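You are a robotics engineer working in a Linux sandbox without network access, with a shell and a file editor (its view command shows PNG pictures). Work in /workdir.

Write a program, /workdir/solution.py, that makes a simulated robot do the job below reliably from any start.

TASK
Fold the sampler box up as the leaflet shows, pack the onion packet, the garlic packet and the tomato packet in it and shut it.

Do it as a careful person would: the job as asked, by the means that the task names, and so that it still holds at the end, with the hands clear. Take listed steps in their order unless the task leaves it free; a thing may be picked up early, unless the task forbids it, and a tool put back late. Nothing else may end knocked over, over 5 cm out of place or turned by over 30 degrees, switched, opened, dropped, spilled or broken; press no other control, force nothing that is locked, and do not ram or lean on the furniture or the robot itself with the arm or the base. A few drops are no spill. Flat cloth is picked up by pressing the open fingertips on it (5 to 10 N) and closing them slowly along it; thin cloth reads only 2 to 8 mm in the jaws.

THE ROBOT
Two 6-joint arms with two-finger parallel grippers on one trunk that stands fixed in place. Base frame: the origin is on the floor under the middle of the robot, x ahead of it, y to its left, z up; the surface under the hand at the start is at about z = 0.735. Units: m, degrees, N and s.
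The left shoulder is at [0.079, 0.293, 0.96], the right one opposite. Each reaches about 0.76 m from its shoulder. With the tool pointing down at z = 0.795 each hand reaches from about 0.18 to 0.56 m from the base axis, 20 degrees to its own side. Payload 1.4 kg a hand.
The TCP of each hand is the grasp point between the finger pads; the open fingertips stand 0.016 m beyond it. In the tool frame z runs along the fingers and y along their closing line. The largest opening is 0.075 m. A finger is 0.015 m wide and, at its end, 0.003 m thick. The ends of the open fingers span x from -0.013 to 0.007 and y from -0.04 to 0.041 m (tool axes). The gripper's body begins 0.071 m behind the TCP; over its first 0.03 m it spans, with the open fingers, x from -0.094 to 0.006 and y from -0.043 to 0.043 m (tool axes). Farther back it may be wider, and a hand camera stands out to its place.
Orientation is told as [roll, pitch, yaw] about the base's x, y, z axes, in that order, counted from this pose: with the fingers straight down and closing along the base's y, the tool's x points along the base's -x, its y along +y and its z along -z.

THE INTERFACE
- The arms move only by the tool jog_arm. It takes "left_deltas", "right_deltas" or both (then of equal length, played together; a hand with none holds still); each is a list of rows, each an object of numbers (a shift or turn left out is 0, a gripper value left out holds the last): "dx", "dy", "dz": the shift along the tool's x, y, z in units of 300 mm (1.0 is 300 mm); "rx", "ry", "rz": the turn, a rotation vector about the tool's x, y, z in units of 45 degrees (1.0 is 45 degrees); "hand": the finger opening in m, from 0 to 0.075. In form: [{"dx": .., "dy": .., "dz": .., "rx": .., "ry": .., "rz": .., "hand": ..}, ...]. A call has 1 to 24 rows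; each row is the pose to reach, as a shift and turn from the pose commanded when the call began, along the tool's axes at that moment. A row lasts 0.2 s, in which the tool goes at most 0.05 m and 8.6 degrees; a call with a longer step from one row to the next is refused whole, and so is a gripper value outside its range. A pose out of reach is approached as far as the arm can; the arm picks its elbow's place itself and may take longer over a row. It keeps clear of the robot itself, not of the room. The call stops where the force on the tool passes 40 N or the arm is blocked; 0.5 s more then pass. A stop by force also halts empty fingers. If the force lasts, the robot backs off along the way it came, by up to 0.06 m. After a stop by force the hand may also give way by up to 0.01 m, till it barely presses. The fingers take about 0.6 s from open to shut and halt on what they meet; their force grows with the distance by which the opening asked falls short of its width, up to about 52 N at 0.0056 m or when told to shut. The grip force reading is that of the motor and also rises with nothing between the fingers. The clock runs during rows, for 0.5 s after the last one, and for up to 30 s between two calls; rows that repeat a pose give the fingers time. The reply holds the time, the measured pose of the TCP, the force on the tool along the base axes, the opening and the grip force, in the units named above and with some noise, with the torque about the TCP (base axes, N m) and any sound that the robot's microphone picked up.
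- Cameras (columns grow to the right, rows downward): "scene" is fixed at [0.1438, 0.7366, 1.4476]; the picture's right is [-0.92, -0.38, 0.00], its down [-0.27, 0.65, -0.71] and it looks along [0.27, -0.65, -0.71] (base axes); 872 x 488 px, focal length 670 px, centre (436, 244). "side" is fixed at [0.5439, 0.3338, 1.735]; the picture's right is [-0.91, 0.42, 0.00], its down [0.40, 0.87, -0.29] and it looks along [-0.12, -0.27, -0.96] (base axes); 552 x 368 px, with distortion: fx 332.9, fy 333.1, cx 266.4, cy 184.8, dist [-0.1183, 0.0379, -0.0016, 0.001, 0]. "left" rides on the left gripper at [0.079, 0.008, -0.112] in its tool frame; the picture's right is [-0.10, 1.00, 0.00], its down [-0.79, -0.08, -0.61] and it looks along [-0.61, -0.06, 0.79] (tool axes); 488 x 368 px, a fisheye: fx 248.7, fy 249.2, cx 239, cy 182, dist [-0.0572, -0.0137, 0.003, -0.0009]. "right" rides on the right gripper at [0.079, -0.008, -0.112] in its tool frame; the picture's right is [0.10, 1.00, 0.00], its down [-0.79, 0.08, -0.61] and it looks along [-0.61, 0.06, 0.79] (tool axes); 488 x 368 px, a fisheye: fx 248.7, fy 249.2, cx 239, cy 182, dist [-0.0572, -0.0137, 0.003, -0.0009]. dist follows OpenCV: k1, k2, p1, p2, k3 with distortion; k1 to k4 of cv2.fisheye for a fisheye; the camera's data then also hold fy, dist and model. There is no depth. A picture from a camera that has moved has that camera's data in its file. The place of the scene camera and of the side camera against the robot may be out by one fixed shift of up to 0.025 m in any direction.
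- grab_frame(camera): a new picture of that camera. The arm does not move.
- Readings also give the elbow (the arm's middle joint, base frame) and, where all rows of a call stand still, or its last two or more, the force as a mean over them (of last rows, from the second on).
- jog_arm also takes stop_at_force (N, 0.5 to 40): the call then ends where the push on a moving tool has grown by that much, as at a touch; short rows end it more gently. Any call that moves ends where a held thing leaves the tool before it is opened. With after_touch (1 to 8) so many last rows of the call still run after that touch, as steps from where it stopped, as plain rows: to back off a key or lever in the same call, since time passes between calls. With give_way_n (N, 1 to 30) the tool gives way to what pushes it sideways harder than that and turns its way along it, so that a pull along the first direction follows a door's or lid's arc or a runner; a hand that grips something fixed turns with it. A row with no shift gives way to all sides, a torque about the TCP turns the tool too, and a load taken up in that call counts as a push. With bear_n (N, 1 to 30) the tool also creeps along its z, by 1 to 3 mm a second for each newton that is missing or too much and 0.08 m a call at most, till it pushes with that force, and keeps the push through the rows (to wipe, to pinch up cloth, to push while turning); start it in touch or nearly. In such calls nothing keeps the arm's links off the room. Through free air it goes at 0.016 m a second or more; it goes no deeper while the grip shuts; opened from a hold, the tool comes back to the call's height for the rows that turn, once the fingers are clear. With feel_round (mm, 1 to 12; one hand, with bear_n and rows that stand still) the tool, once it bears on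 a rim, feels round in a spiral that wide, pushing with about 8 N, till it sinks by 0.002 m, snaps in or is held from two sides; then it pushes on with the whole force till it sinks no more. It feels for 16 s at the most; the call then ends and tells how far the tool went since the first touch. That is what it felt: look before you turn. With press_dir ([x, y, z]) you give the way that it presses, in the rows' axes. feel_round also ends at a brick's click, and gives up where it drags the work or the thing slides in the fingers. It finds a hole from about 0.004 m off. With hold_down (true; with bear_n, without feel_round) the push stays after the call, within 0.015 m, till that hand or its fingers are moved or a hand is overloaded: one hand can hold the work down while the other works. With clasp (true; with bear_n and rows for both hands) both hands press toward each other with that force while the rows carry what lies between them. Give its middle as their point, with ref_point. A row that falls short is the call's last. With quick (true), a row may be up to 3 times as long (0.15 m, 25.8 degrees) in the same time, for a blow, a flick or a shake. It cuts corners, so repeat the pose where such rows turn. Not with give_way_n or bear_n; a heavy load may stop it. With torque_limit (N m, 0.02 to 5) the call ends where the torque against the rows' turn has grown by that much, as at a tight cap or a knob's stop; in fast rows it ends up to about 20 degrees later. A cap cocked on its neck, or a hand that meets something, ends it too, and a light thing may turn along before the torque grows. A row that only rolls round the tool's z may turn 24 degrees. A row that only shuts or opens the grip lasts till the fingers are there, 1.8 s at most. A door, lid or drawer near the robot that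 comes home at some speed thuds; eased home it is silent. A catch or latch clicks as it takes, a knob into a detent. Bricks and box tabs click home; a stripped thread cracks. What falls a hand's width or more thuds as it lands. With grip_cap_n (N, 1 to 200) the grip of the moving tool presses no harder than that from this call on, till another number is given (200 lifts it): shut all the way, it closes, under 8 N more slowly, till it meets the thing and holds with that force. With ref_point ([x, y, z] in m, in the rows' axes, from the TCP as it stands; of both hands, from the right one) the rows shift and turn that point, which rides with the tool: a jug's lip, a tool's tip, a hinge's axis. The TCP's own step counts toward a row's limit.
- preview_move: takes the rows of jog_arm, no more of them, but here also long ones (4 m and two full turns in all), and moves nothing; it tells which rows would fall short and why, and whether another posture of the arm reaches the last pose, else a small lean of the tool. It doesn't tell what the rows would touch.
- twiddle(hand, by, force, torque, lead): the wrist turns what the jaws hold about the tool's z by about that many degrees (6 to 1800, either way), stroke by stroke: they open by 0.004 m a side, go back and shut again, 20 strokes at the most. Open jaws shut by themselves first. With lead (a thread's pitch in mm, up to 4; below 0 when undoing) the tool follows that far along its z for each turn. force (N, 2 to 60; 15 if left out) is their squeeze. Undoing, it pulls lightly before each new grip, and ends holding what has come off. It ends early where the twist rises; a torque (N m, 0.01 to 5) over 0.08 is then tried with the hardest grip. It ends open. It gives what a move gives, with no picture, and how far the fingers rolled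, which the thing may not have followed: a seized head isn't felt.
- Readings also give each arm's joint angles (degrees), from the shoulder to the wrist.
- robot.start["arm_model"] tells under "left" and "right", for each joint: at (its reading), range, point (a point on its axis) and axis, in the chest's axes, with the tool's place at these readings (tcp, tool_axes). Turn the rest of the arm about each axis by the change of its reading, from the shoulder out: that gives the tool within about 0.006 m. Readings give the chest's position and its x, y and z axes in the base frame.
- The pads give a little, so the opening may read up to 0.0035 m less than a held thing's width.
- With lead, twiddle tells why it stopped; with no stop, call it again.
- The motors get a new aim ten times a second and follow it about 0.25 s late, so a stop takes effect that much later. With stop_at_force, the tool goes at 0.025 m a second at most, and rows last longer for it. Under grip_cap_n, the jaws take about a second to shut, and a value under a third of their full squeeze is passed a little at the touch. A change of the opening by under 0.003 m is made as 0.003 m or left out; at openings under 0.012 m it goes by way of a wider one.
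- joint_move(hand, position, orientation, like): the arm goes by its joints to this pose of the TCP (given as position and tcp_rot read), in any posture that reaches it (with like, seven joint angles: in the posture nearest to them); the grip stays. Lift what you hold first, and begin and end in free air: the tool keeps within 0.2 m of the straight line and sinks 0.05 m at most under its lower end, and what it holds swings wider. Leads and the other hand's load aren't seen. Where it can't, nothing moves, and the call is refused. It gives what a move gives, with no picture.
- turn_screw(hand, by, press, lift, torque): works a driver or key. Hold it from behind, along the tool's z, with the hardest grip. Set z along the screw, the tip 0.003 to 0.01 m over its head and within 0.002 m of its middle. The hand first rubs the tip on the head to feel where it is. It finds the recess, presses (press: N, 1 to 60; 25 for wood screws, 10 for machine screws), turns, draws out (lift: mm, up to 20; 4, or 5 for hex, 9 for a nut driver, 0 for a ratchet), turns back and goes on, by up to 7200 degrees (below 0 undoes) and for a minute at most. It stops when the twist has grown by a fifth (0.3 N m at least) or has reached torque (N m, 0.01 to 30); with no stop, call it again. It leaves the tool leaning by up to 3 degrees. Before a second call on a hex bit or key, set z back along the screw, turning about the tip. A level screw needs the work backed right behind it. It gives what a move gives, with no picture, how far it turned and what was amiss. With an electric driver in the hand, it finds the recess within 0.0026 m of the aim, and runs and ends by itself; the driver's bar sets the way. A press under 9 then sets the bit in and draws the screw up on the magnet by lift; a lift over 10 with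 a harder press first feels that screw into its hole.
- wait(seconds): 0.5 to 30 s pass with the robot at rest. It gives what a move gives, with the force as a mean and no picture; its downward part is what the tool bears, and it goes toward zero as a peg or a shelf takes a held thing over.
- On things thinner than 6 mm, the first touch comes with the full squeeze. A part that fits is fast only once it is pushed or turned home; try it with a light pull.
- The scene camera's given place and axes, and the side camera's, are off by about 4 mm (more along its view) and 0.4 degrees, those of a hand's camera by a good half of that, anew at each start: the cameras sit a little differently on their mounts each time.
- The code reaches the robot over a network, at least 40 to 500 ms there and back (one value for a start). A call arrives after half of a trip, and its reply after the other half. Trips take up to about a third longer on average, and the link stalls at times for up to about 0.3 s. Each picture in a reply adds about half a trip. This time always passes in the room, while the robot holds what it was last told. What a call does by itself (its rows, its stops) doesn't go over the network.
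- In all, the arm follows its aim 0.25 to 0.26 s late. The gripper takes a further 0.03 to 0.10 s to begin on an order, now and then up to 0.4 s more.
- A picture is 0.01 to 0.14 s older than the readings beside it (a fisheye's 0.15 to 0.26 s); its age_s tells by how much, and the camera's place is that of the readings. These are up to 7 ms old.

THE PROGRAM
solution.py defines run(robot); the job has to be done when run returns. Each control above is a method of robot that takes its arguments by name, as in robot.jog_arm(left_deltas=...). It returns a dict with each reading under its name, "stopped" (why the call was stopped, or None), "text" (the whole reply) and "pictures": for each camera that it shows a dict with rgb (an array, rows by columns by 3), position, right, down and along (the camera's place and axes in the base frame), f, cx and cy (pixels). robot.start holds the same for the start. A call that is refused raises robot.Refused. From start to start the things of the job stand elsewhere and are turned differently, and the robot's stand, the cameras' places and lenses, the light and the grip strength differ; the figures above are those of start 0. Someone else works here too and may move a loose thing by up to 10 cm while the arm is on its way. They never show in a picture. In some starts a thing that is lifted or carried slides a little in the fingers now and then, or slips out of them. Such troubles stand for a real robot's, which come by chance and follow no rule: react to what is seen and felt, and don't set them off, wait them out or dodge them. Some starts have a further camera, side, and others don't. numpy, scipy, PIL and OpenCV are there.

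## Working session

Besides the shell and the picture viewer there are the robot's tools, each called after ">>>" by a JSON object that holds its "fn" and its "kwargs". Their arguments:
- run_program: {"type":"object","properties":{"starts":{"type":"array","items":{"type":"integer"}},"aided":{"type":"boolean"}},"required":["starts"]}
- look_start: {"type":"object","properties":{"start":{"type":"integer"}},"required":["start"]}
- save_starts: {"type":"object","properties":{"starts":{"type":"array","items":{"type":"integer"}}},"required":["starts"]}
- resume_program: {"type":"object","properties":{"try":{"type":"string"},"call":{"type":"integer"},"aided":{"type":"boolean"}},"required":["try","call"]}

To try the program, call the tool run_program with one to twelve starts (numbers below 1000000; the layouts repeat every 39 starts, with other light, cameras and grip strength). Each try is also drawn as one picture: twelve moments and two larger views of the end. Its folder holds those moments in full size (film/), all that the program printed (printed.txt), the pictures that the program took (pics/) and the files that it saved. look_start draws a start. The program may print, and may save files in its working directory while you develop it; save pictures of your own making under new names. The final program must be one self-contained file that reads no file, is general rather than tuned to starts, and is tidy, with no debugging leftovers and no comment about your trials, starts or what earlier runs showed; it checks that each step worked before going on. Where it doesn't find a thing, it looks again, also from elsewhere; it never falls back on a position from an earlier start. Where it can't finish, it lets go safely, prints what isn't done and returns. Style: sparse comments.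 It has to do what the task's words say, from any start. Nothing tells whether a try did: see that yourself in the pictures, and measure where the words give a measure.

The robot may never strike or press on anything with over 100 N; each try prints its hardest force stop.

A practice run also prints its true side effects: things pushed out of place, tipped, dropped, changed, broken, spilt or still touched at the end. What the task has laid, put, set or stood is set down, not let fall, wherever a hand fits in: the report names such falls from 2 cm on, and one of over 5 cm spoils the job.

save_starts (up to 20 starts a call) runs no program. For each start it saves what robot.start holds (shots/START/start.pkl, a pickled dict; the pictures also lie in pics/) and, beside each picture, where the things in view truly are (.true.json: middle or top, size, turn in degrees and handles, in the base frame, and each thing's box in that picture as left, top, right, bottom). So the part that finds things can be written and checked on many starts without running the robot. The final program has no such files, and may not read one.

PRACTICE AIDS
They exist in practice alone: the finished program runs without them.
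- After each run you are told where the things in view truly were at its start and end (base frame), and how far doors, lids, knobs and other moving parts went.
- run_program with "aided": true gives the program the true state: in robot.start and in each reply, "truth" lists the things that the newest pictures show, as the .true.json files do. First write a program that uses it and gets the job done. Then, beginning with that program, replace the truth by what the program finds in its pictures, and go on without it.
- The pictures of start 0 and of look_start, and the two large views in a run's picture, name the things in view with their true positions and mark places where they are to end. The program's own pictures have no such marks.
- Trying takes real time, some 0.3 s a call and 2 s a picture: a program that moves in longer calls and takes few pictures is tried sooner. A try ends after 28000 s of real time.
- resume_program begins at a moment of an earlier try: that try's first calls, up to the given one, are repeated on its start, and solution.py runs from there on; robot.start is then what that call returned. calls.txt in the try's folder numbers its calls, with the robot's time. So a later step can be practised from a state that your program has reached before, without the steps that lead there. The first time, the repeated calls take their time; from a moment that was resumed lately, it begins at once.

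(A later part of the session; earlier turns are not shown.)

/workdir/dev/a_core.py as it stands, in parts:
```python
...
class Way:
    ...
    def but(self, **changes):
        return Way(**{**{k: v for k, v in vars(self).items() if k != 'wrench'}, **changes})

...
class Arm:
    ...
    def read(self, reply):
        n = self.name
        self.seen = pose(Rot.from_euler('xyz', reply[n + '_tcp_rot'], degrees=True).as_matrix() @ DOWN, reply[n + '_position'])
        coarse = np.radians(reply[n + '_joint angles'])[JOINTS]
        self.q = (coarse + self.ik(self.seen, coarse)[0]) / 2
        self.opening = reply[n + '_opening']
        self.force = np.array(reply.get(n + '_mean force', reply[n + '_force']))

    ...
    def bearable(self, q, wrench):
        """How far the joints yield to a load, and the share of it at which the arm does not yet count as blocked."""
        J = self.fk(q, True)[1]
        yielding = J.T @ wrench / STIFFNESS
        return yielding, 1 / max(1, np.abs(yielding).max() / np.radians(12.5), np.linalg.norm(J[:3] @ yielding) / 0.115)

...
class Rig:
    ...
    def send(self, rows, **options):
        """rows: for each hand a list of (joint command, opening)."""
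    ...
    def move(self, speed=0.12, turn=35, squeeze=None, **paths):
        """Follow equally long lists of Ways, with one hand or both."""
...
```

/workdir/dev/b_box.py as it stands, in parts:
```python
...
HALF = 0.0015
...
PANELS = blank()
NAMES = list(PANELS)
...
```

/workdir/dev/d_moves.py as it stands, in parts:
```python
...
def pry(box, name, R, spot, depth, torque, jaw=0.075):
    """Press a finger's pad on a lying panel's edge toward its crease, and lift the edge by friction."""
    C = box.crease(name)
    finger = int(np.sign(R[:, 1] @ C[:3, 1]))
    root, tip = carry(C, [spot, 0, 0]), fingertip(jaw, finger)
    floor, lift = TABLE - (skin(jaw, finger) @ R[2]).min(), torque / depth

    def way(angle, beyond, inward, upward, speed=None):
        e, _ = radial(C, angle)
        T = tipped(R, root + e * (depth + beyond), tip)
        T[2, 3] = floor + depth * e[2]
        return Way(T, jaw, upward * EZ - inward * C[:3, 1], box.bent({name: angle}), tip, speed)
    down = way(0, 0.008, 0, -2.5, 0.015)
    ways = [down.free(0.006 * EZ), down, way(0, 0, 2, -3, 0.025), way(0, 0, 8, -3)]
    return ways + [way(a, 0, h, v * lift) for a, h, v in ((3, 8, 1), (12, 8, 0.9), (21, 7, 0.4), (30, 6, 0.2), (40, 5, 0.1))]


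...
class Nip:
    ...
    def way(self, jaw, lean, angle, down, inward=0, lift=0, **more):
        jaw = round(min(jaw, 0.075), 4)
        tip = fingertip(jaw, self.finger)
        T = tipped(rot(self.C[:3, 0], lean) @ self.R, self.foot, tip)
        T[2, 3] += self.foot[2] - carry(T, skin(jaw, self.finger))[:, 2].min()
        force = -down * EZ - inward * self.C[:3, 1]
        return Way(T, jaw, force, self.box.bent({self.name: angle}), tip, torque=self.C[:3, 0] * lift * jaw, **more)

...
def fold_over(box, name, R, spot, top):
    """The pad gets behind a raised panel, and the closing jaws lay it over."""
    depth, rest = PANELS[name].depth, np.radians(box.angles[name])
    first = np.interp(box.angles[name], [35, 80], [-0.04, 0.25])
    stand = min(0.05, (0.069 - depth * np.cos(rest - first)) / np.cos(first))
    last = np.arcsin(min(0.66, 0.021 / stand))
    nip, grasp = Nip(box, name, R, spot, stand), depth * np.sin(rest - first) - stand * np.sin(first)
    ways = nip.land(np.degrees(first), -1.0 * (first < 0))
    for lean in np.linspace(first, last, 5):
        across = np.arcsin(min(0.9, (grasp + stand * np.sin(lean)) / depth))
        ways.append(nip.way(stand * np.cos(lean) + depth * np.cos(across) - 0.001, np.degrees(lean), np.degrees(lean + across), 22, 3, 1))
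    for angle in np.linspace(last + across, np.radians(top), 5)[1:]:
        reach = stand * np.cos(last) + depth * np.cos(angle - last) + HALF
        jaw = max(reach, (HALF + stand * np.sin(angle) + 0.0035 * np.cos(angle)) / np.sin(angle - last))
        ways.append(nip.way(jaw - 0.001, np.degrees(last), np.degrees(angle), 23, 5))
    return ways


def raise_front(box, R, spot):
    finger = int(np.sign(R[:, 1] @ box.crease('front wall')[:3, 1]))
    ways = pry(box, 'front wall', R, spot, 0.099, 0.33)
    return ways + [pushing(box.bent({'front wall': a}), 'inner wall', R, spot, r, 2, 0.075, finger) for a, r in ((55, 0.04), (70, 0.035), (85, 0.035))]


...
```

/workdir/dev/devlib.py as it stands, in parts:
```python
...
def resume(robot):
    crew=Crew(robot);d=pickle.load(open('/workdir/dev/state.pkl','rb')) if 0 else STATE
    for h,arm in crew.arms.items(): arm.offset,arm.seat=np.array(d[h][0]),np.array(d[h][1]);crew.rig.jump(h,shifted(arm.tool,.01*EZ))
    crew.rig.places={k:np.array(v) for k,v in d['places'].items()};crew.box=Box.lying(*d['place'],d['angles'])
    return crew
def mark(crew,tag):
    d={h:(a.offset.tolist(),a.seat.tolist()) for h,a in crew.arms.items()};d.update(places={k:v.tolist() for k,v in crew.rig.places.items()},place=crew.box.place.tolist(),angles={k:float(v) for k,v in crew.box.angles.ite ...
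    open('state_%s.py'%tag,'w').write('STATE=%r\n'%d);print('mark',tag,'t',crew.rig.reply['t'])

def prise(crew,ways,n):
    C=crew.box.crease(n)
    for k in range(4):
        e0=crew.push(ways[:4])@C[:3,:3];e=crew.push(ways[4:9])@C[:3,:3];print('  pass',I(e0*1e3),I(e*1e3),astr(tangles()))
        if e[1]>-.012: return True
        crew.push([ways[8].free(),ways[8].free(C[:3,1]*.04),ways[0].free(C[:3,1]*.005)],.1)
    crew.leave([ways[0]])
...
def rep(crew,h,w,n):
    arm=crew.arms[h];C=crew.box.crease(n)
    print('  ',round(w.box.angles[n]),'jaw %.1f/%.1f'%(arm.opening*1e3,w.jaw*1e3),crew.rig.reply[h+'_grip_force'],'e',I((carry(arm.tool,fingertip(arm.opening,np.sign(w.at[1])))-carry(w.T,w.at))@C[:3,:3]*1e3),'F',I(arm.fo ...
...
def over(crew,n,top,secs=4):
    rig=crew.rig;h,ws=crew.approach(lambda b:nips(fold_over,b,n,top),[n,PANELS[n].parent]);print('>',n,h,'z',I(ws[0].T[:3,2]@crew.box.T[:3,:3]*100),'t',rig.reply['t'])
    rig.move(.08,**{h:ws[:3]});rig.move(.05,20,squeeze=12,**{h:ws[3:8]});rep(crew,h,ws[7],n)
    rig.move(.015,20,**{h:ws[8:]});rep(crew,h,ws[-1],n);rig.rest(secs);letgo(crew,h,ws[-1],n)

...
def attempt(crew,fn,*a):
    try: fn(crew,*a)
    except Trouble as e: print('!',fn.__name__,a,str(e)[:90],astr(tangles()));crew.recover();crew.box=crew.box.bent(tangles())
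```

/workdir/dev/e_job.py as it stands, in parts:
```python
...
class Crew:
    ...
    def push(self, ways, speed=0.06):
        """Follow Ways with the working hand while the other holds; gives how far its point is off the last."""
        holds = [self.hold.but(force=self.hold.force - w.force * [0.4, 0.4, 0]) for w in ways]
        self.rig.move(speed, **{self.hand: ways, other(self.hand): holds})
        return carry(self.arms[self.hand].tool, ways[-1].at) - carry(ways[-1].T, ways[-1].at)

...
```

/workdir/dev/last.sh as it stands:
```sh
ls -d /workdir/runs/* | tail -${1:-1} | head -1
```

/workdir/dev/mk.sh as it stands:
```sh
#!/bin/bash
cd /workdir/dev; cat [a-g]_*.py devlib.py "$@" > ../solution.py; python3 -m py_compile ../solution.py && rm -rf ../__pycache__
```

```bash
cd /workdir/dev; cat $(./last.sh)/log.txt
```

```text
mark survey t 46.5
! brk ('left side',) no way to set a hand to the left side 
! over ('left side', 138) no way to set a hand to the left side 
> right side left z -4,0,-100 t 56.3
   0 jaw 68.9/66.0 3.6 e 0,0,5 F -2,-4,20 RS 0
   43 jaw 53.3/60.8 0.0 e -4,-4,0 F -2,5,15 RS 16
  left RS16 | 343,110,736,-12,0
> right side left z -4,21,-98 t 79.3
   84 jaw 50.5/51.7 4.0 e 0,-6,0 F -1,2,21 RS 85
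! over ('right side', 138) stopped in row 10 (left hand): the held thing left the tool; the commanded pose is now the RS127
mark sides t 97.5
! ear ('right front ear',) no way to set both hands to the right front ear RS67
! ear ('right back ear',) no way to set both hands to the right back ear RS67
mark ears t 97.5
> front wall right z 0,9,-100 x -100,0,0 hold -35,0,5 err -7,-7,-1 t 117.9
  pass -1,-1,-2 -11,-35,3 RS67
  pass 1,-1,-2 -8,-34,0 RS67 T-1
  pass 1,-1,-2 -9,-35,3 RS67
  pass 0,-1,-2 -10,-35,1 RS67 F1 T-1
mark front t 153.7
! roll () no way to set both hands to the front wall RS67 F1 T-1
mark roll t 159.8
```

```bash
cd /workdir/dev; cp ../runs/029_start4/state_sides.py s4_sides.py; grep -B1 -A2 "132.4" ../runs/029_start4/calls.txt; python3 - <<'E'
s=open('a_core.py').read()
s=s.replace("return yielding, 1 / max(1, np.abs(yielding).max() / np.radians(12.5), np.linalg.norm(J[:3] @ yielding) / 0.115)","return yielding, 1 / max(1, np.linalg.norm(J[:3] @ yielding) / 0.12)")
open('a_core.py','w').write(s)
s=open('d_moves.py').read()
s=s.replace("way(0, 0, 8, -3)]","way(0, 0, 12, -3)]").replace("((3, 8, 1), (12, 8, 0.9), (21, 7, 0.4), (30, 6, 0.2), (40, 5, 0.1))","((3, 12, 0.5), (12, 12, 0.9), (21, 11, 0.5), (30, 8, 0.2), (40, 4, 0.2))")
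a=s.index("    for angle in np.linspace(last + across");b=s.index("def raise_front")
s=s[:a]+'''    angle = np.radians(top)
    jaw = (HALF + stand * np.sin(angle) + 0.0035 * np.cos(angle)) / np.sin(angle - last)
    return ways + [nip.way(jaw - 0.001, np.degrees(last), top, 21, 4)]


'''+s[b:]
open('d_moves.py','w').write(s)
s=open('devlib.py').read()
s=s.replace("    rig.move(.015,20,**{h:ws[8:]});rep(crew,h,ws[-1],n);","    rig.move(.06,**{h:[ws[8].but(jaw=ws[7].jaw)]});rig.send({h:[(crew.arms[h].q_cmd,j) for j in np.linspace(ws[7].jaw,ws[8].jaw,6)[1:]]});rep(crew,h,ws[-1],n);")
s=s.replace("e0=crew.push(ways[:4])@C[:3,:3];e=crew.push(ways[4:9])@C[:3,:3]","e0=crew.push(ways[:3])@C[:3,:3];e=crew.push(ways[3:9])@C[:3,:3]")
open('devlib.py','w').write(s)
E
cat > x3.py <<'E'
def main(robot):
    crew=resume(robot)
    for n in NAMES:
        if 'ear' in n and crew.box.angles[PANELS[n].parent]>60: attempt(crew,ear,n)
    mark(crew,'ears')
    attempt(crew,front);mark(crew,'front');attempt(crew,roll);mark(crew,'roll')
E
./mk.sh x3.py s4_sides.py
```

```text
62 129.6 s wait
63 132.4 s jog_arm
64 135.0 s jog_arm
65 135.2 s grab_frame
```

>>> {"fn": "resume_program", "kwargs": {"try": "runs/029_start4", "call": 63, "aided": true}}

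```text
start 4: the program ran to its end; ended at 260 s after 57 calls; force stops 0; side effects: none; picture: runs/031_start4/film.png
truly, at the start (base frame, m): sampler box middle [0.376, 0.166, 0.736], turned -103.0 degrees; onion packet middle [0.359, -0.12, 0.751], turned -35.0 degrees; sampler box inside top [0.378, 0.166, 0.738], turned -103.0 degrees; garlic packet middle [0.433, -0.167, 0.751], turned -32.0 degrees; tomato packet middle [0.508, -0.213, 0.751], turned -29.0 degrees; sampler box right front ear middle [0.257, 0.07, 0.736], turned to -0.0 degrees (shut 90.0, open 0.0); sampler box right side middle [0.349, 0.049, 0.736], turned to 0.0 degrees (shut 90.0, open 0.0); sampler box front wall middle [0.286, 0.187, 0.736], turned to -0.0 degrees (shut 90.0, open 0.0); packet tray middle [0.433, -0.167, 0.74], turned -122.0 degrees; sampler box wall top middle [0.259, 0.193, 0.736], turned to -0.0 degrees (shut 90.0, open 0.0); sampler box inner wall middle [0.234, 0.199, 0.736], turned to -0.0 degrees (shut 90.0, open 0.0); sampler box right back ear middle [0.439, 0.029, 0.736], turned to 0.0 degrees (shut 90.0, open 0.0); sampler box back wall middle [0.467, 0.146, 0.736], turned to -0.0 degrees (shut 90.0, open 0.0); sampler box left front ear middle [0.31, 0.304, 0.736], turned to -0.0 degrees (shut 90.0, open 0.0); sampler box left side middle [0.403, 0.284, 0.736], turned to 0.0 degrees (shut 90.0, open 0.0); sampler box left back ear middle [0.493, 0.263, 0.736], turned to 0.0 degrees (shut 90.0, open 0.0)
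truly, at the end (base frame, m): sampler box middle [0.399, 0.17, 0.736], turned -110.0 degrees; onion packet middle [0.359, -0.12, 0.751], turned -35.0 degrees; sampler box inside top [0.4, 0.169, 0.738], turned -110.0 degrees; garlic packet middle [0.433, -0.167, 0.751], turned -32.0 degrees; tomato packet middle [0.508, -0.213, 0.751], turned -29.0 degrees; sampler box inner wall middle [0.265, 0.219, 0.75], turned to -1.5 degrees (shut 90.0, open 0.0); sampler box right side middle [0.364, 0.074, 0.76], turned to 77.3 degrees (shut 90.0, open 0.0); sampler box wall top middle [0.287, 0.211, 0.738], turned to 27.7 degrees (shut 90.0, open 0.0); sampler box right back ear middle [0.451, 0.043, 0.759], turned to 0.7 degrees (shut 90.0, open 0.0); sampler box front wall middle [0.312, 0.201, 0.737], turned to 0.0 degrees (shut 90.0, open 0.0); sampler box left front ear middle [0.362, 0.265, 0.768], turned to 85.9 degrees (shut 90.0, open 0.0); sampler box right front ear middle [0.275, 0.107, 0.759], turned to 0.2 degrees (shut 90.0, open 0.0); sampler box back wall middle [0.486, 0.138, 0.737], turned to 0.1 degrees (shut 90.0, open 0.0); sampler box left back ear middle [0.488, 0.221, 0.767], turned to 89.7 degrees (shut 90.0, open 0.0); sampler box right lid wing middle [0.533, 0.004, 0.737], turned to 0.2 degrees (shut 90.0, open 0.0); sampler box left side middle [0.435, 0.267, 0.759], turned to 70.8 degrees (shut 90.0, open 0.0)
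truly, parts that move: sampler box right front ear turns from 90 (shut) to 0 (open) degrees: -0 at the start, -8 to 0.2 on the way, 0.2 at the end; sampler box right side turns from 90 (shut) to 0 (open) degrees: 0 at the start, 0 to 140.1 on the way, 77.3 at the end; sampler box front wall turns from 90 (shut) to 0 (open) degrees: -0 at the start, -0 to 1 on the way, 0 at the end; sampler box wall top turns from 90 (shut) to 0 (open) degrees: -0 at the start, -0 to 36.9 on the way, 27.7 at the end; sampler box inner wall turns from 90 (shut) to 0 (open) degrees: -0 at the start, -1.6 to 0.2 on the way, -1.5 at the end; sampler box right back ear turns from 90 (shut) to 0 (open) degrees: 0 at the start, -8.3 to 0.7 on the way, 0.7 at the end; sampler box back wall turns from 90 (shut) to 0 (open) degrees: -0 at the start, -0 to 0.2 on the way, 0.1 at the end; sampler box left front ear turns from 90 (shut) to 0 (open) degrees: -0 at the start, -5.4 to 145.7 on the way, 85.9 at the end
```

```bash
cd /workdir/dev; cat $(./last.sh)/log.txt
```

```text
> left front ear left z 24,33,-91 x 97,-8,23 hold 0,40,5 err 4,0,0 t 146.1
  mid 5,-2,4 LS76 RS80 LF86
  top -1,2,-2 along 1.1 F 1.0 LS71 RS80 LF146
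  top -1,1,-1 along 1.0 F 0.8 LS71 RS80 LF146
  top -1,2,-2 along 1.1 F 0.7 LS71 RS80 LF146
  left LS69 RS80 LF86 | 378,169,737,-103,0
> left back ear left z 47,0,-88 x 88,0,47 hold 0,-40,4 err 5,0,0 t 176.0
  mid -2,0,-2 LS87 RS80 LB80 LF86
  top 14,1,2 along -3.6 F 1.0 LS76 RS80 LB146 LF86
  top 13,3,1 along -1.1 F 1.5 LS74 RS80 LB150 LF86
  top 12,4,1 along 0.3 F 1.7 LS74 RS80 LB154 LF86
  left LS72 RS80 LB90 LF86 | 378,169,737,-103,0
! ear ('right front ear',) no way to set both hands to the right front ear LS72 RS80 LB90 LF86
! ear ('right back ear',) no way to set both hands to the right back ear LS72 RS80 LB90 LF86
mark ears t 199.8
> front wall left z 21,9,-97 x 98,-2,21 hold 35,25,5 err 3,-2,0 t 215.8
  pass 3,0,-1 7,-37,5 LS72 RS80 LB90 LF86 T14 I-2
  pass 7,-15,-1 4,-36,6 LS72 RS80 LB90 LF86 F1 T35
  pass 5,-16,-1 6,-37,6 LS71 RS79 LB90 LF86 T36
  pass 5,-17,0 6,-37,4 LS71 RS77 LB90 LF86 T37
mark front t 253.4
! roll () no way to set both hands to the front wall LS71 RS77 LB90 LF86 T28 I-2
mark roll t 259.9
```

```bash
cd /workdir/dev; ls -la; wc -l *.py; cat mk.sh; cat a_core.py
```

```text
total 136
drwxr-xr-x 3 agent agent  4096 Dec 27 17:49 .
drwxr-xr-x 7 agent agent  4096 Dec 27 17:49 ..
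-rw-r--r-- 1 agent agent 15516 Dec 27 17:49 a_core.py
-rw-r--r-- 1 agent agent 14156 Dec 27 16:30 b_box.py
-rw-r--r-- 1 agent agent  4905 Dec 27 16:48 c_reach.py
-rw-r--r-- 1 agent agent  7732 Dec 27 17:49 d_moves.py
-rw-r--r-- 1 agent agent  8051 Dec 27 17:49 devlib.py
-rw-r--r-- 1 agent agent 14434 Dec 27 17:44 e_job.py
-rwxr-xr-x 1 agent agent    48 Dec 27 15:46 last.sh
-rw-r--r-- 1 agent agent  1045 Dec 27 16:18 lay.py
-rwxr-xr-x 1 agent agent   139 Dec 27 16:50 mk.sh
-rw-r--r-- 1 agent agent   595 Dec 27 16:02 mont.py
-rw-r--r-- 1 agent agent  1738 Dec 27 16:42 off.py
drwxr-xr-x 2 agent agent  4096 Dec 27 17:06 old
-rw-r--r-- 1 agent agent  1863 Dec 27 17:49 s4_sides.py
-rw-r--r-- 1 agent agent  1857 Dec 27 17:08 s4_survey.py
-rw-r--r-- 1 agent agent   595 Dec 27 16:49 t5.py
-rw-r--r-- 1 agent agent   615 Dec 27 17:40 t7.py
-rw-r--r-- 1 agent agent   246 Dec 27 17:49 x3.py
-rw-r--r-- 1 agent agent  1534 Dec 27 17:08 x6.py
-rw-r--r-- 1 agent agent   956 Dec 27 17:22 x7.py
-rw-r--r-- 1 agent agent  2650 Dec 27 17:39 x8.py
  382 a_core.py
  282 b_box.py
   96 c_reach.py
  150 d_moves.py
  118 devlib.py
  265 e_job.py
   18 lay.py
    7 mont.py
   27 off.py
    1 s4_sides.py
    1 s4_survey.py
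    9 t5.py
    9 t7.py
    6 x3.py
   23 x6.py
   15 x7.py
   38 x8.py
 1447 total
#!/bin/bash
cd /workdir/dev; cat [a-g]_*.py devlib.py "$@" > ../solution.py; python3 -m py_compile ../solution.py && rm -rf ../__pycache__
"""Fold the sampler box, pack the three packets in it and shut it."""
import heapq
from functools import lru_cache

import numpy as np
import cv2
from scipy.ndimage import map_coordinates
from scipy.spatial.transform import Rotation as Rot

TABLE = 0.735
HANDS = ('left', 'right')
DOWN = np.diag([-1.0, 1.0, -1.0])
JOINTS = [0, 1, 3, 4, 5, 6]
EX, EY, EZ = np.eye(3)
STIFFNESS = np.array([80.0, 80, 80, 10, 10, 10])
TIP = np.array([0, 0, 0.016])


class Trouble(Exception):
    pass


# ---------------------------------------------------------------- geometry

def unit(v):
    v = np.asarray(v, float)
    return v / (np.linalg.norm(v, axis=-1, keepdims=True) + 1e-12)


def skew(v):
    return np.array([[0, -v[2], v[1]], [v[2], 0, -v[0]], [-v[1], v[0], 0.0]])


def expm(w):
    a = np.sqrt(w[0] ** 2 + w[1] ** 2 + w[2] ** 2)
    if a < 1e-12:
        return np.eye(3)
    k = skew(w) / a
    return np.eye(3) + np.sin(a) * k + (1 - np.cos(a)) * k @ k


def logm(R):
    v = np.array([R[2, 1] - R[1, 2], R[0, 2] - R[2, 0], R[1, 0] - R[0, 1]]) / 2
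    s, c = np.linalg.norm(v), (np.trace(R) - 1) / 2
    if c < -0.99:
        return Rot.from_matrix(R).as_rotvec()
    return v if s < 1e-9 else v * np.arctan2(s, c) / s


def rot(axis, degrees):
    return expm(unit(axis) * np.radians(degrees))


def pose(R=None, p=(0, 0, 0)):
    T = np.eye(4)
    if R is not None:
        T[:3, :3] = R
    T[:3, 3] = p
    return T


def inv(T):
    return pose(T[:3, :3].T, -T[:3, :3].T @ T[:3, 3])


def carry(T, P):
    return np.asarray(P) @ T[:3, :3].T + T[:3, 3]


def about(point, axis, degrees):
    R = rot(axis, degrees)
    return pose(R, point - R @ point)


def shifted(T, d):
    return pose(T[:3, :3], T[:3, 3] + d)


def blend(A, B, s):
    return pose(expm(s * logm(B[:3, :3] @ A[:3, :3].T)) @ A[:3, :3], A[:3, 3] + s * (B[:3, 3] - A[:3, 3]))


def gap(A, B):
    return np.linalg.norm(A[:3, 3] - B[:3, 3]), np.degrees(np.linalg.norm(logm(A[:3, :3].T @ B[:3, :3])))


def wrap(degrees):
    return (degrees + 180) % 360 - 180


def mm(*v):
    return np.array(v, float) / 1000


def axes(along, side):
    """Tool axes with the fingers pointing along `along` and tool x as near to `side` as may be."""
    z = unit(along)
    x = unit(np.asarray(side, float) - z * np.dot(side, z))
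    return np.column_stack([x, np.cross(z, x), z])


# ---------------------------------------------------------------- arms

class Way:
    """A point of a path: tool pose, opening, the force to exert at the tool's point `at`, the box as it will be."""

    def __init__(self, T, jaw=0.0, force=(0, 0, 0), box=None, at=TIP, speed=None, torque=0, shut=False):
        self.T, self.jaw, self.force, self.box, self.at, self.speed = T, jaw, np.array(force, float), box, at, speed
        self.torque, self.shut = torque, shut
        self.wrench = np.r_[force, np.cross(T[:3, :3] @ at, force) + torque]

    @property
    def grip(self):
        return 0.0 if self.shut else self.jaw

    def but(self, **changes):
        return Way(**{**{k: v for k, v in vars(self).items() if k != 'wrench'}, **changes})

    def free(self, shift=(0, 0, 0)):
        return Way(shifted(self.T, shift), self.jaw, box=self.box)

    def back(self, distance):
        return self.free(distance * unit(EZ - self.T[:3, 2]))


class Arm:
    """Kinematics of one arm, its commanded pose and what is known of its errors."""

    def __init__(self, name, start):
        model, chest = start['arm_model'][name], np.array(start['chest position'])
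        self.name = name
        self.at = np.radians(model['at'])[JOINTS]
        self.limits = np.radians(model['range'])[JOINTS]
        self.points = np.array(model['point'])[JOINTS] + chest
        self.axes = unit(np.array(model['axis'])[JOINTS])
        self.home = pose(Rot.from_matrix(np.array(model['tool_axes']).T).as_matrix(), np.array(model['tcp']) + chest)
        self.offset, self.seat = np.zeros(6), np.eye(4)
        self.lag = np.radians([[-0.27, -1.05, -1.1, -0.75, -0.65, -0.6], [0.27, 1.05, 0.7, 0.7, 0.65, 0.65]])
        self.read(start)
        self.let_go()

    def read(self, reply):
        n = self.name
        self.seen = pose(Rot.from_euler('xyz', reply[n + '_tcp_rot'], degrees=True).as_matrix() @ DOWN, reply[n + '_position'])
        coarse = np.radians(reply[n + '_joint angles'])[JOINTS]
        self.q = (coarse + self.ik(self.seen, coarse)[0]) / 2
        self.opening = reply[n + '_opening']
        self.force = np.array(reply.get(n + '_mean force', reply[n + '_force']))

    def fk(self, q, jacobian=False):
        R, t, A, P = np.eye(3), np.zeros(3), [], []
        for axis, point, turn in zip(self.axes, self.points, q - self.at):
            A.append(R @ axis)
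            P.append(R @ point + t)
            R = R @ expm(axis * turn)
            t = P[-1] - R @ point
        T = pose(R, t) @ self.home
        if not jacobian:
            return T
        A, D = np.array(A).T, (T[:3, 3] - np.array(P)).T
        return T, np.vstack([A[[1, 2, 0]] * D[[2, 0, 1]] - A[[2, 0, 1]] * D[[1, 2, 0]], A])

    def ik(self, T, q):
        for _ in range(40):
            now, J = self.fk(q, True)
            e = np.r_[T[:3, 3] - now[:3, 3], logm(T[:3, :3] @ now[:3, :3].T)]
            if np.abs(e).max() < 2e-5:
                return q, True
            step = np.linalg.solve(J.T @ J + 1e-5 * np.eye(6), J.T @ e)
            q = q + step * min(1, 0.4 / np.abs(step).max())
        return q, False

    def joints_for(self, T, q):
        q, ok = self.ik(T, q + self.offset)
        return q - self.offset, ok

    def room(self, q):
        return np.degrees(np.minimum(q - self.limits[:, 0], self.limits[:, 1] - q).min())

    @property
    def tool(self):
        return self.fk(self.q + self.offset)

    @property
    def goal(self):
        return self.fk(self.q_goal + self.offset)

    def lead(self, way):
        return np.where(way > 0, self.lag[1], -self.lag[0]) * way

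    def row(self, T):
        D = inv(self.cmd) @ T
        return dict(zip(('dx', 'dy', 'dz', 'rx', 'ry', 'rz'), np.r_[D[:3, 3] / 0.3, logm(D[:3, :3]) * 4 / np.pi].tolist()))

    def let_go(self):
        """After a call that was cut short the command is about where the arm stands."""
        self.cmd, self.q_cmd, self.q_goal, self.synced = self.seen, self.q, self.q, False
        self.way, self.wrench, self.jaw = np.zeros(6), np.zeros(6), self.opening

    def bearable(self, q, wrench):
        """How far the joints yield to a load, and the share of it at which the arm does not yet count as blocked."""
        J = self.fk(q, True)[1]
        yielding = J.T @ wrench / STIFFNESS
        return yielding, 1 / max(1, np.linalg.norm(J[:3] @ yielding) / 0.12)

    def sag(self, q, wrench):
        return np.multiply(*self.bearable(q, wrench)) if wrench.any() else 0


class Rig:
    """Moves both arms along paths, leading each joint by the lag that its friction causes."""

    def __init__(self, robot):
        self.robot = robot
        self.arms = {h: Arm(h, robot.start) for h in HANDS}
        self.cameras = [c for c in ('scene', 'side') if c in robot.start['pictures']]
        self.places = {}

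    def take(self, reply):
        self.reply = reply
        for arm in self.arms.values():
            arm.read(reply)
        return reply

    def jump(self, hand, T):
        """An absolute move, after which the commanded pose is known again."""
        arm = self.arms[hand]
        q, _ = arm.joints_for(T, arm.q)
        cmd = arm.fk(q)
        angles = Rot.from_matrix(cmd[:3, :3] @ DOWN).as_euler('xyz', degrees=True)
        self.take(self.robot.joint_move(hand=hand, position=cmd[:3, 3].tolist(), orientation=angles.tolist()))
        arm.cmd, arm.q_cmd, arm.q_goal, arm.wrench, arm.synced = cmd, q, q, np.zeros(6), True
        arm.way = np.clip((q - arm.q) / arm.lag[1], -1, 1)

    def send(self, rows, **options):
        """rows: for each hand a list of (joint command, opening)."""
        count = max(len(r) for r in rows.values())
        rows = {h: r + [r[-1]] * (count - len(r)) for h, r in rows.items()}
        last = {h: (self.arms[h].q_cmd, self.arms[h].cmd) for h in rows}
        steps = {h: [] for h in rows}
        for i in range(count):
            gaps = [gap(last[h][1], self.arms[h].fk(rows[h][i][0])) for h in rows]
            n = int(max(max(d / 0.045, a / 7.8) for d, a in gaps)) + 1
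            for h in rows:
                q0, (q1, jaw) = last[h][0], rows[h][i]
                for k in range(1, n + 1):
                    q = q0 + (q1 - q0) * k / n
                    steps[h].append((q, self.arms[h].fk(q), jaw))
                last[h] = steps[h][-1][:2]
        for i in range(0, len(steps[next(iter(rows))]), 24):
            call = {}
            for h in rows:
                arm, call[h + '_deltas'] = self.arms[h], []
                for q, T, jaw in steps[h][i:i + 24]:
                    row = arm.row(T)
                    if abs(jaw - arm.jaw) > 1e-6:
                        row['hand'] = arm.jaw = float(np.clip(jaw, 0, 0.075))
                    call[h + '_deltas'].append(row)
                arm.q_cmd, arm.cmd = q, T
            reply = self.take(self.robot.jog_arm(**call, **options))
            amiss = reply['stopped'] or next((line for line in reply['text'].splitlines() if 'out of reach' in line), None)
            if amiss:
                for h in rows:
                    self.arms[h].let_go()
                raise Trouble(amiss)

    def move(self, speed=0.12, turn=35, squeeze=None, **paths):
        """Follow equally long lists of Ways, with one hand or both."""
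        last = {h: Way(self.arms[h].goal, self.arms[h].jaw, self.arms[h].wrench[:3]) for h in paths}
        for h in paths:
            last[h].wrench = self.arms[h].wrench
        q, steps = {h: self.arms[h].q_goal for h in paths}, {h: [] for h in paths}
        for ways in zip(*paths.values()):
            ways, seconds = dict(zip(paths, ways)), 0.1
            for h, way in ways.items():
                d, a = gap(last[h].T, way.T)
                d += np.linalg.norm(way.force - last[h].force) / 500
                seconds = max(seconds, d / (way.speed or speed), a / turn, abs(way.grip - last[h].grip) / 0.08)
            n = int(seconds * 5 + 0.99)
            for h, way in ways.items():
                arm, old = self.arms[h], last[h]
                for s in np.arange(1, n + 1) / n:
                    q[h], ok = arm.joints_for(blend(old.T, way.T, s), q[h])
                    if not ok or arm.room(q[h]) < 0:
                        raise Trouble('the %s arm cannot reach %s' % (h, np.round(way.T[:3, 3], 3)))
                    steps[h].append((q[h], old.grip + (way.grip - old.grip) * s, old.wrench + (way.wrench - old.wrench) * s))
            last = ways
        self.follow(steps, **({'grip_cap_n': squeeze} if squeeze else {}))

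    def allowed(self, **paths):
        """Whether the robot would go through these Ways without falling short."""
        call = {}
        for h, ways in paths.items():
            arm, q, call[h + '_deltas'] = self.arms[h], self.arms[h].q_goal, []
            for way in ways[:24]:
                q, _ = arm.joints_for(way.T, q)
                call[h + '_deltas'].append(arm.row(arm.fk(q + arm.sag(q, 1.15 * way.wrench))))
        return 'would fall short' not in self.robot.preview_move(**call)['text']

    def follow(self, steps, **options):
        """steps: for each hand a list of (joint angles, opening, wrench to exert)."""
        rows = {}
        for h in steps:
            arm, rows[h] = self.arms[h], []
            for q, jaw, wrench in steps[h]:
                arm.way = np.clip(arm.way + (q - arm.q_goal) / np.radians(0.12), -1, 1)
                rows[h].append((q + arm.lead(arm.way) + arm.sag(q, wrench), jaw))
                arm.q_goal, arm.wrench = q, wrench
            rows[h].append(rows[h][-1])
        self.send(rows, **options)

    def grip(self, hand, opening, **options):
        self.send({hand: [(self.arms[hand].q_cmd, opening)] * 2}, **options)

    def rest(self, seconds):
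        self.take(self.robot.wait(seconds=seconds))

    def picture(self, camera):
        cam = Camera(self.robot.grab_frame(camera=camera)['pictures'][camera], self.arms.get(camera))
        cam.T = self.places.get(camera, cam.T)
        cam.links = np.vstack([limb(arm, arm.tool, 0)[1][:7] for arm in self.arms.values() if arm is not cam.arm])
        return cam


# ---------------------------------------------------------------- cameras

class Camera:
    def __init__(self, shot, arm=None):
        self.rgb, self.arm = shot['rgb'], arm
        self.lens = {k: shot.get(k) for k in ('f', 'fy', 'cx', 'cy', 'dist', 'model')}
        R = Rot.from_matrix(np.column_stack([shot['right'], shot['down'], shot['along']])).as_matrix()
        self.T = pose(R, shot['position'])
        if arm is not None:
            self.mount = arm.seat @ inv(arm.seen) @ self.T
            self.q, self.T = arm.q, arm.tool @ self.mount
        self.filtered, self.links = None, []

    def pivot(self):
        return self.T[:3, 3] if self.arm is None else (self.T @ inv(self.mount))[:3, 3]

    def inside(self, u):
        height, width = self.rgb.shape[:2]
        ok = (u[..., 0] > 4) & (u[..., 0] < width - 5) & (u[..., 1] > 4) & (u[..., 1] < height - 5)
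        if self.lens['model'] == 'fisheye':
            ok &= np.hypot(u[..., 0] - self.lens['cx'], u[..., 1] - self.lens['cy']) < 0.93 * self.lens['f']
        return ok

    def layers(self):
        """Log pictures of red over blue and of brightness; also finds the table's tint and what counts as dark."""
        if self.filtered is None:
            logs = np.log(cv2.GaussianBlur(self.rgb.astype(np.float32), (0, 0), 0.7) + 4)
            self.filtered = warm, light = logs[..., 0] - logs[..., 2], logs.mean(-1)
            u = self.project(np.mgrid[0.3:0.75:0.01, -0.35:0.6:0.01, TABLE:TABLE + 0.5].reshape(3, -1).T)
            col, row = u[self.inside(u)].astype(int).T
            if len(col) < 50:
                row, col = np.mgrid[50:300:10, 100:400:10].reshape(2, -1)
            self.dark = np.percentile(light[row, col], 75) - 0.95
            self.neutral = np.percentile(warm[row, col][light[row, col] > self.dark + 0.3], 15) + 0.02
            for *centre, radius in self.links:
                depth = (centre - self.T[:3, 3]) @ self.T[:3, 2]
                if depth > 0.1:
                    cv2.circle(light, tuple(map(int, self.project(centre))), int(1.1 * self.lens['f'] * radius / depth), 0, -1)
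        return self.filtered

    def project(self, P):
        x, y, z = np.moveaxis((np.asarray(P) - self.T[:3, 3]) @ self.T[:3, :3], -1, 0)
        lens = self.lens
        if lens['model'] == 'fisheye':
            r = np.hypot(x, y) + 1e-12
            t, k = np.minimum(np.arctan2(r, z), 1.5), lens['dist']
            t2 = t * t
            g = t * (1 + t2 * (k[0] + t2 * (k[1] + t2 * (k[2] + t2 * k[3])))) / r
            u, v = x * g, y * g
        else:
            z = np.maximum(z, 0.01)
            u, v = np.clip(x / z, -1.5, 1.5), np.clip(y / z, -1.5, 1.5)
            if lens['dist'] is not None:
                k1, k2, p1, p2, k3 = lens['dist']
                r2 = u * u + v * v
                g = 1 + r2 * (k1 + r2 * (k2 + r2 * k3))
                u, v = u * g + 2 * p1 * u * v + p2 * (r2 + 2 * u * u), v * g + p1 * (r2 + 2 * v * v) + 2 * p2 * u * v
        return np.stack([lens['f'] * u + lens['cx'], (lens['fy'] or lens['f']) * v + lens['cy']], -1)
```

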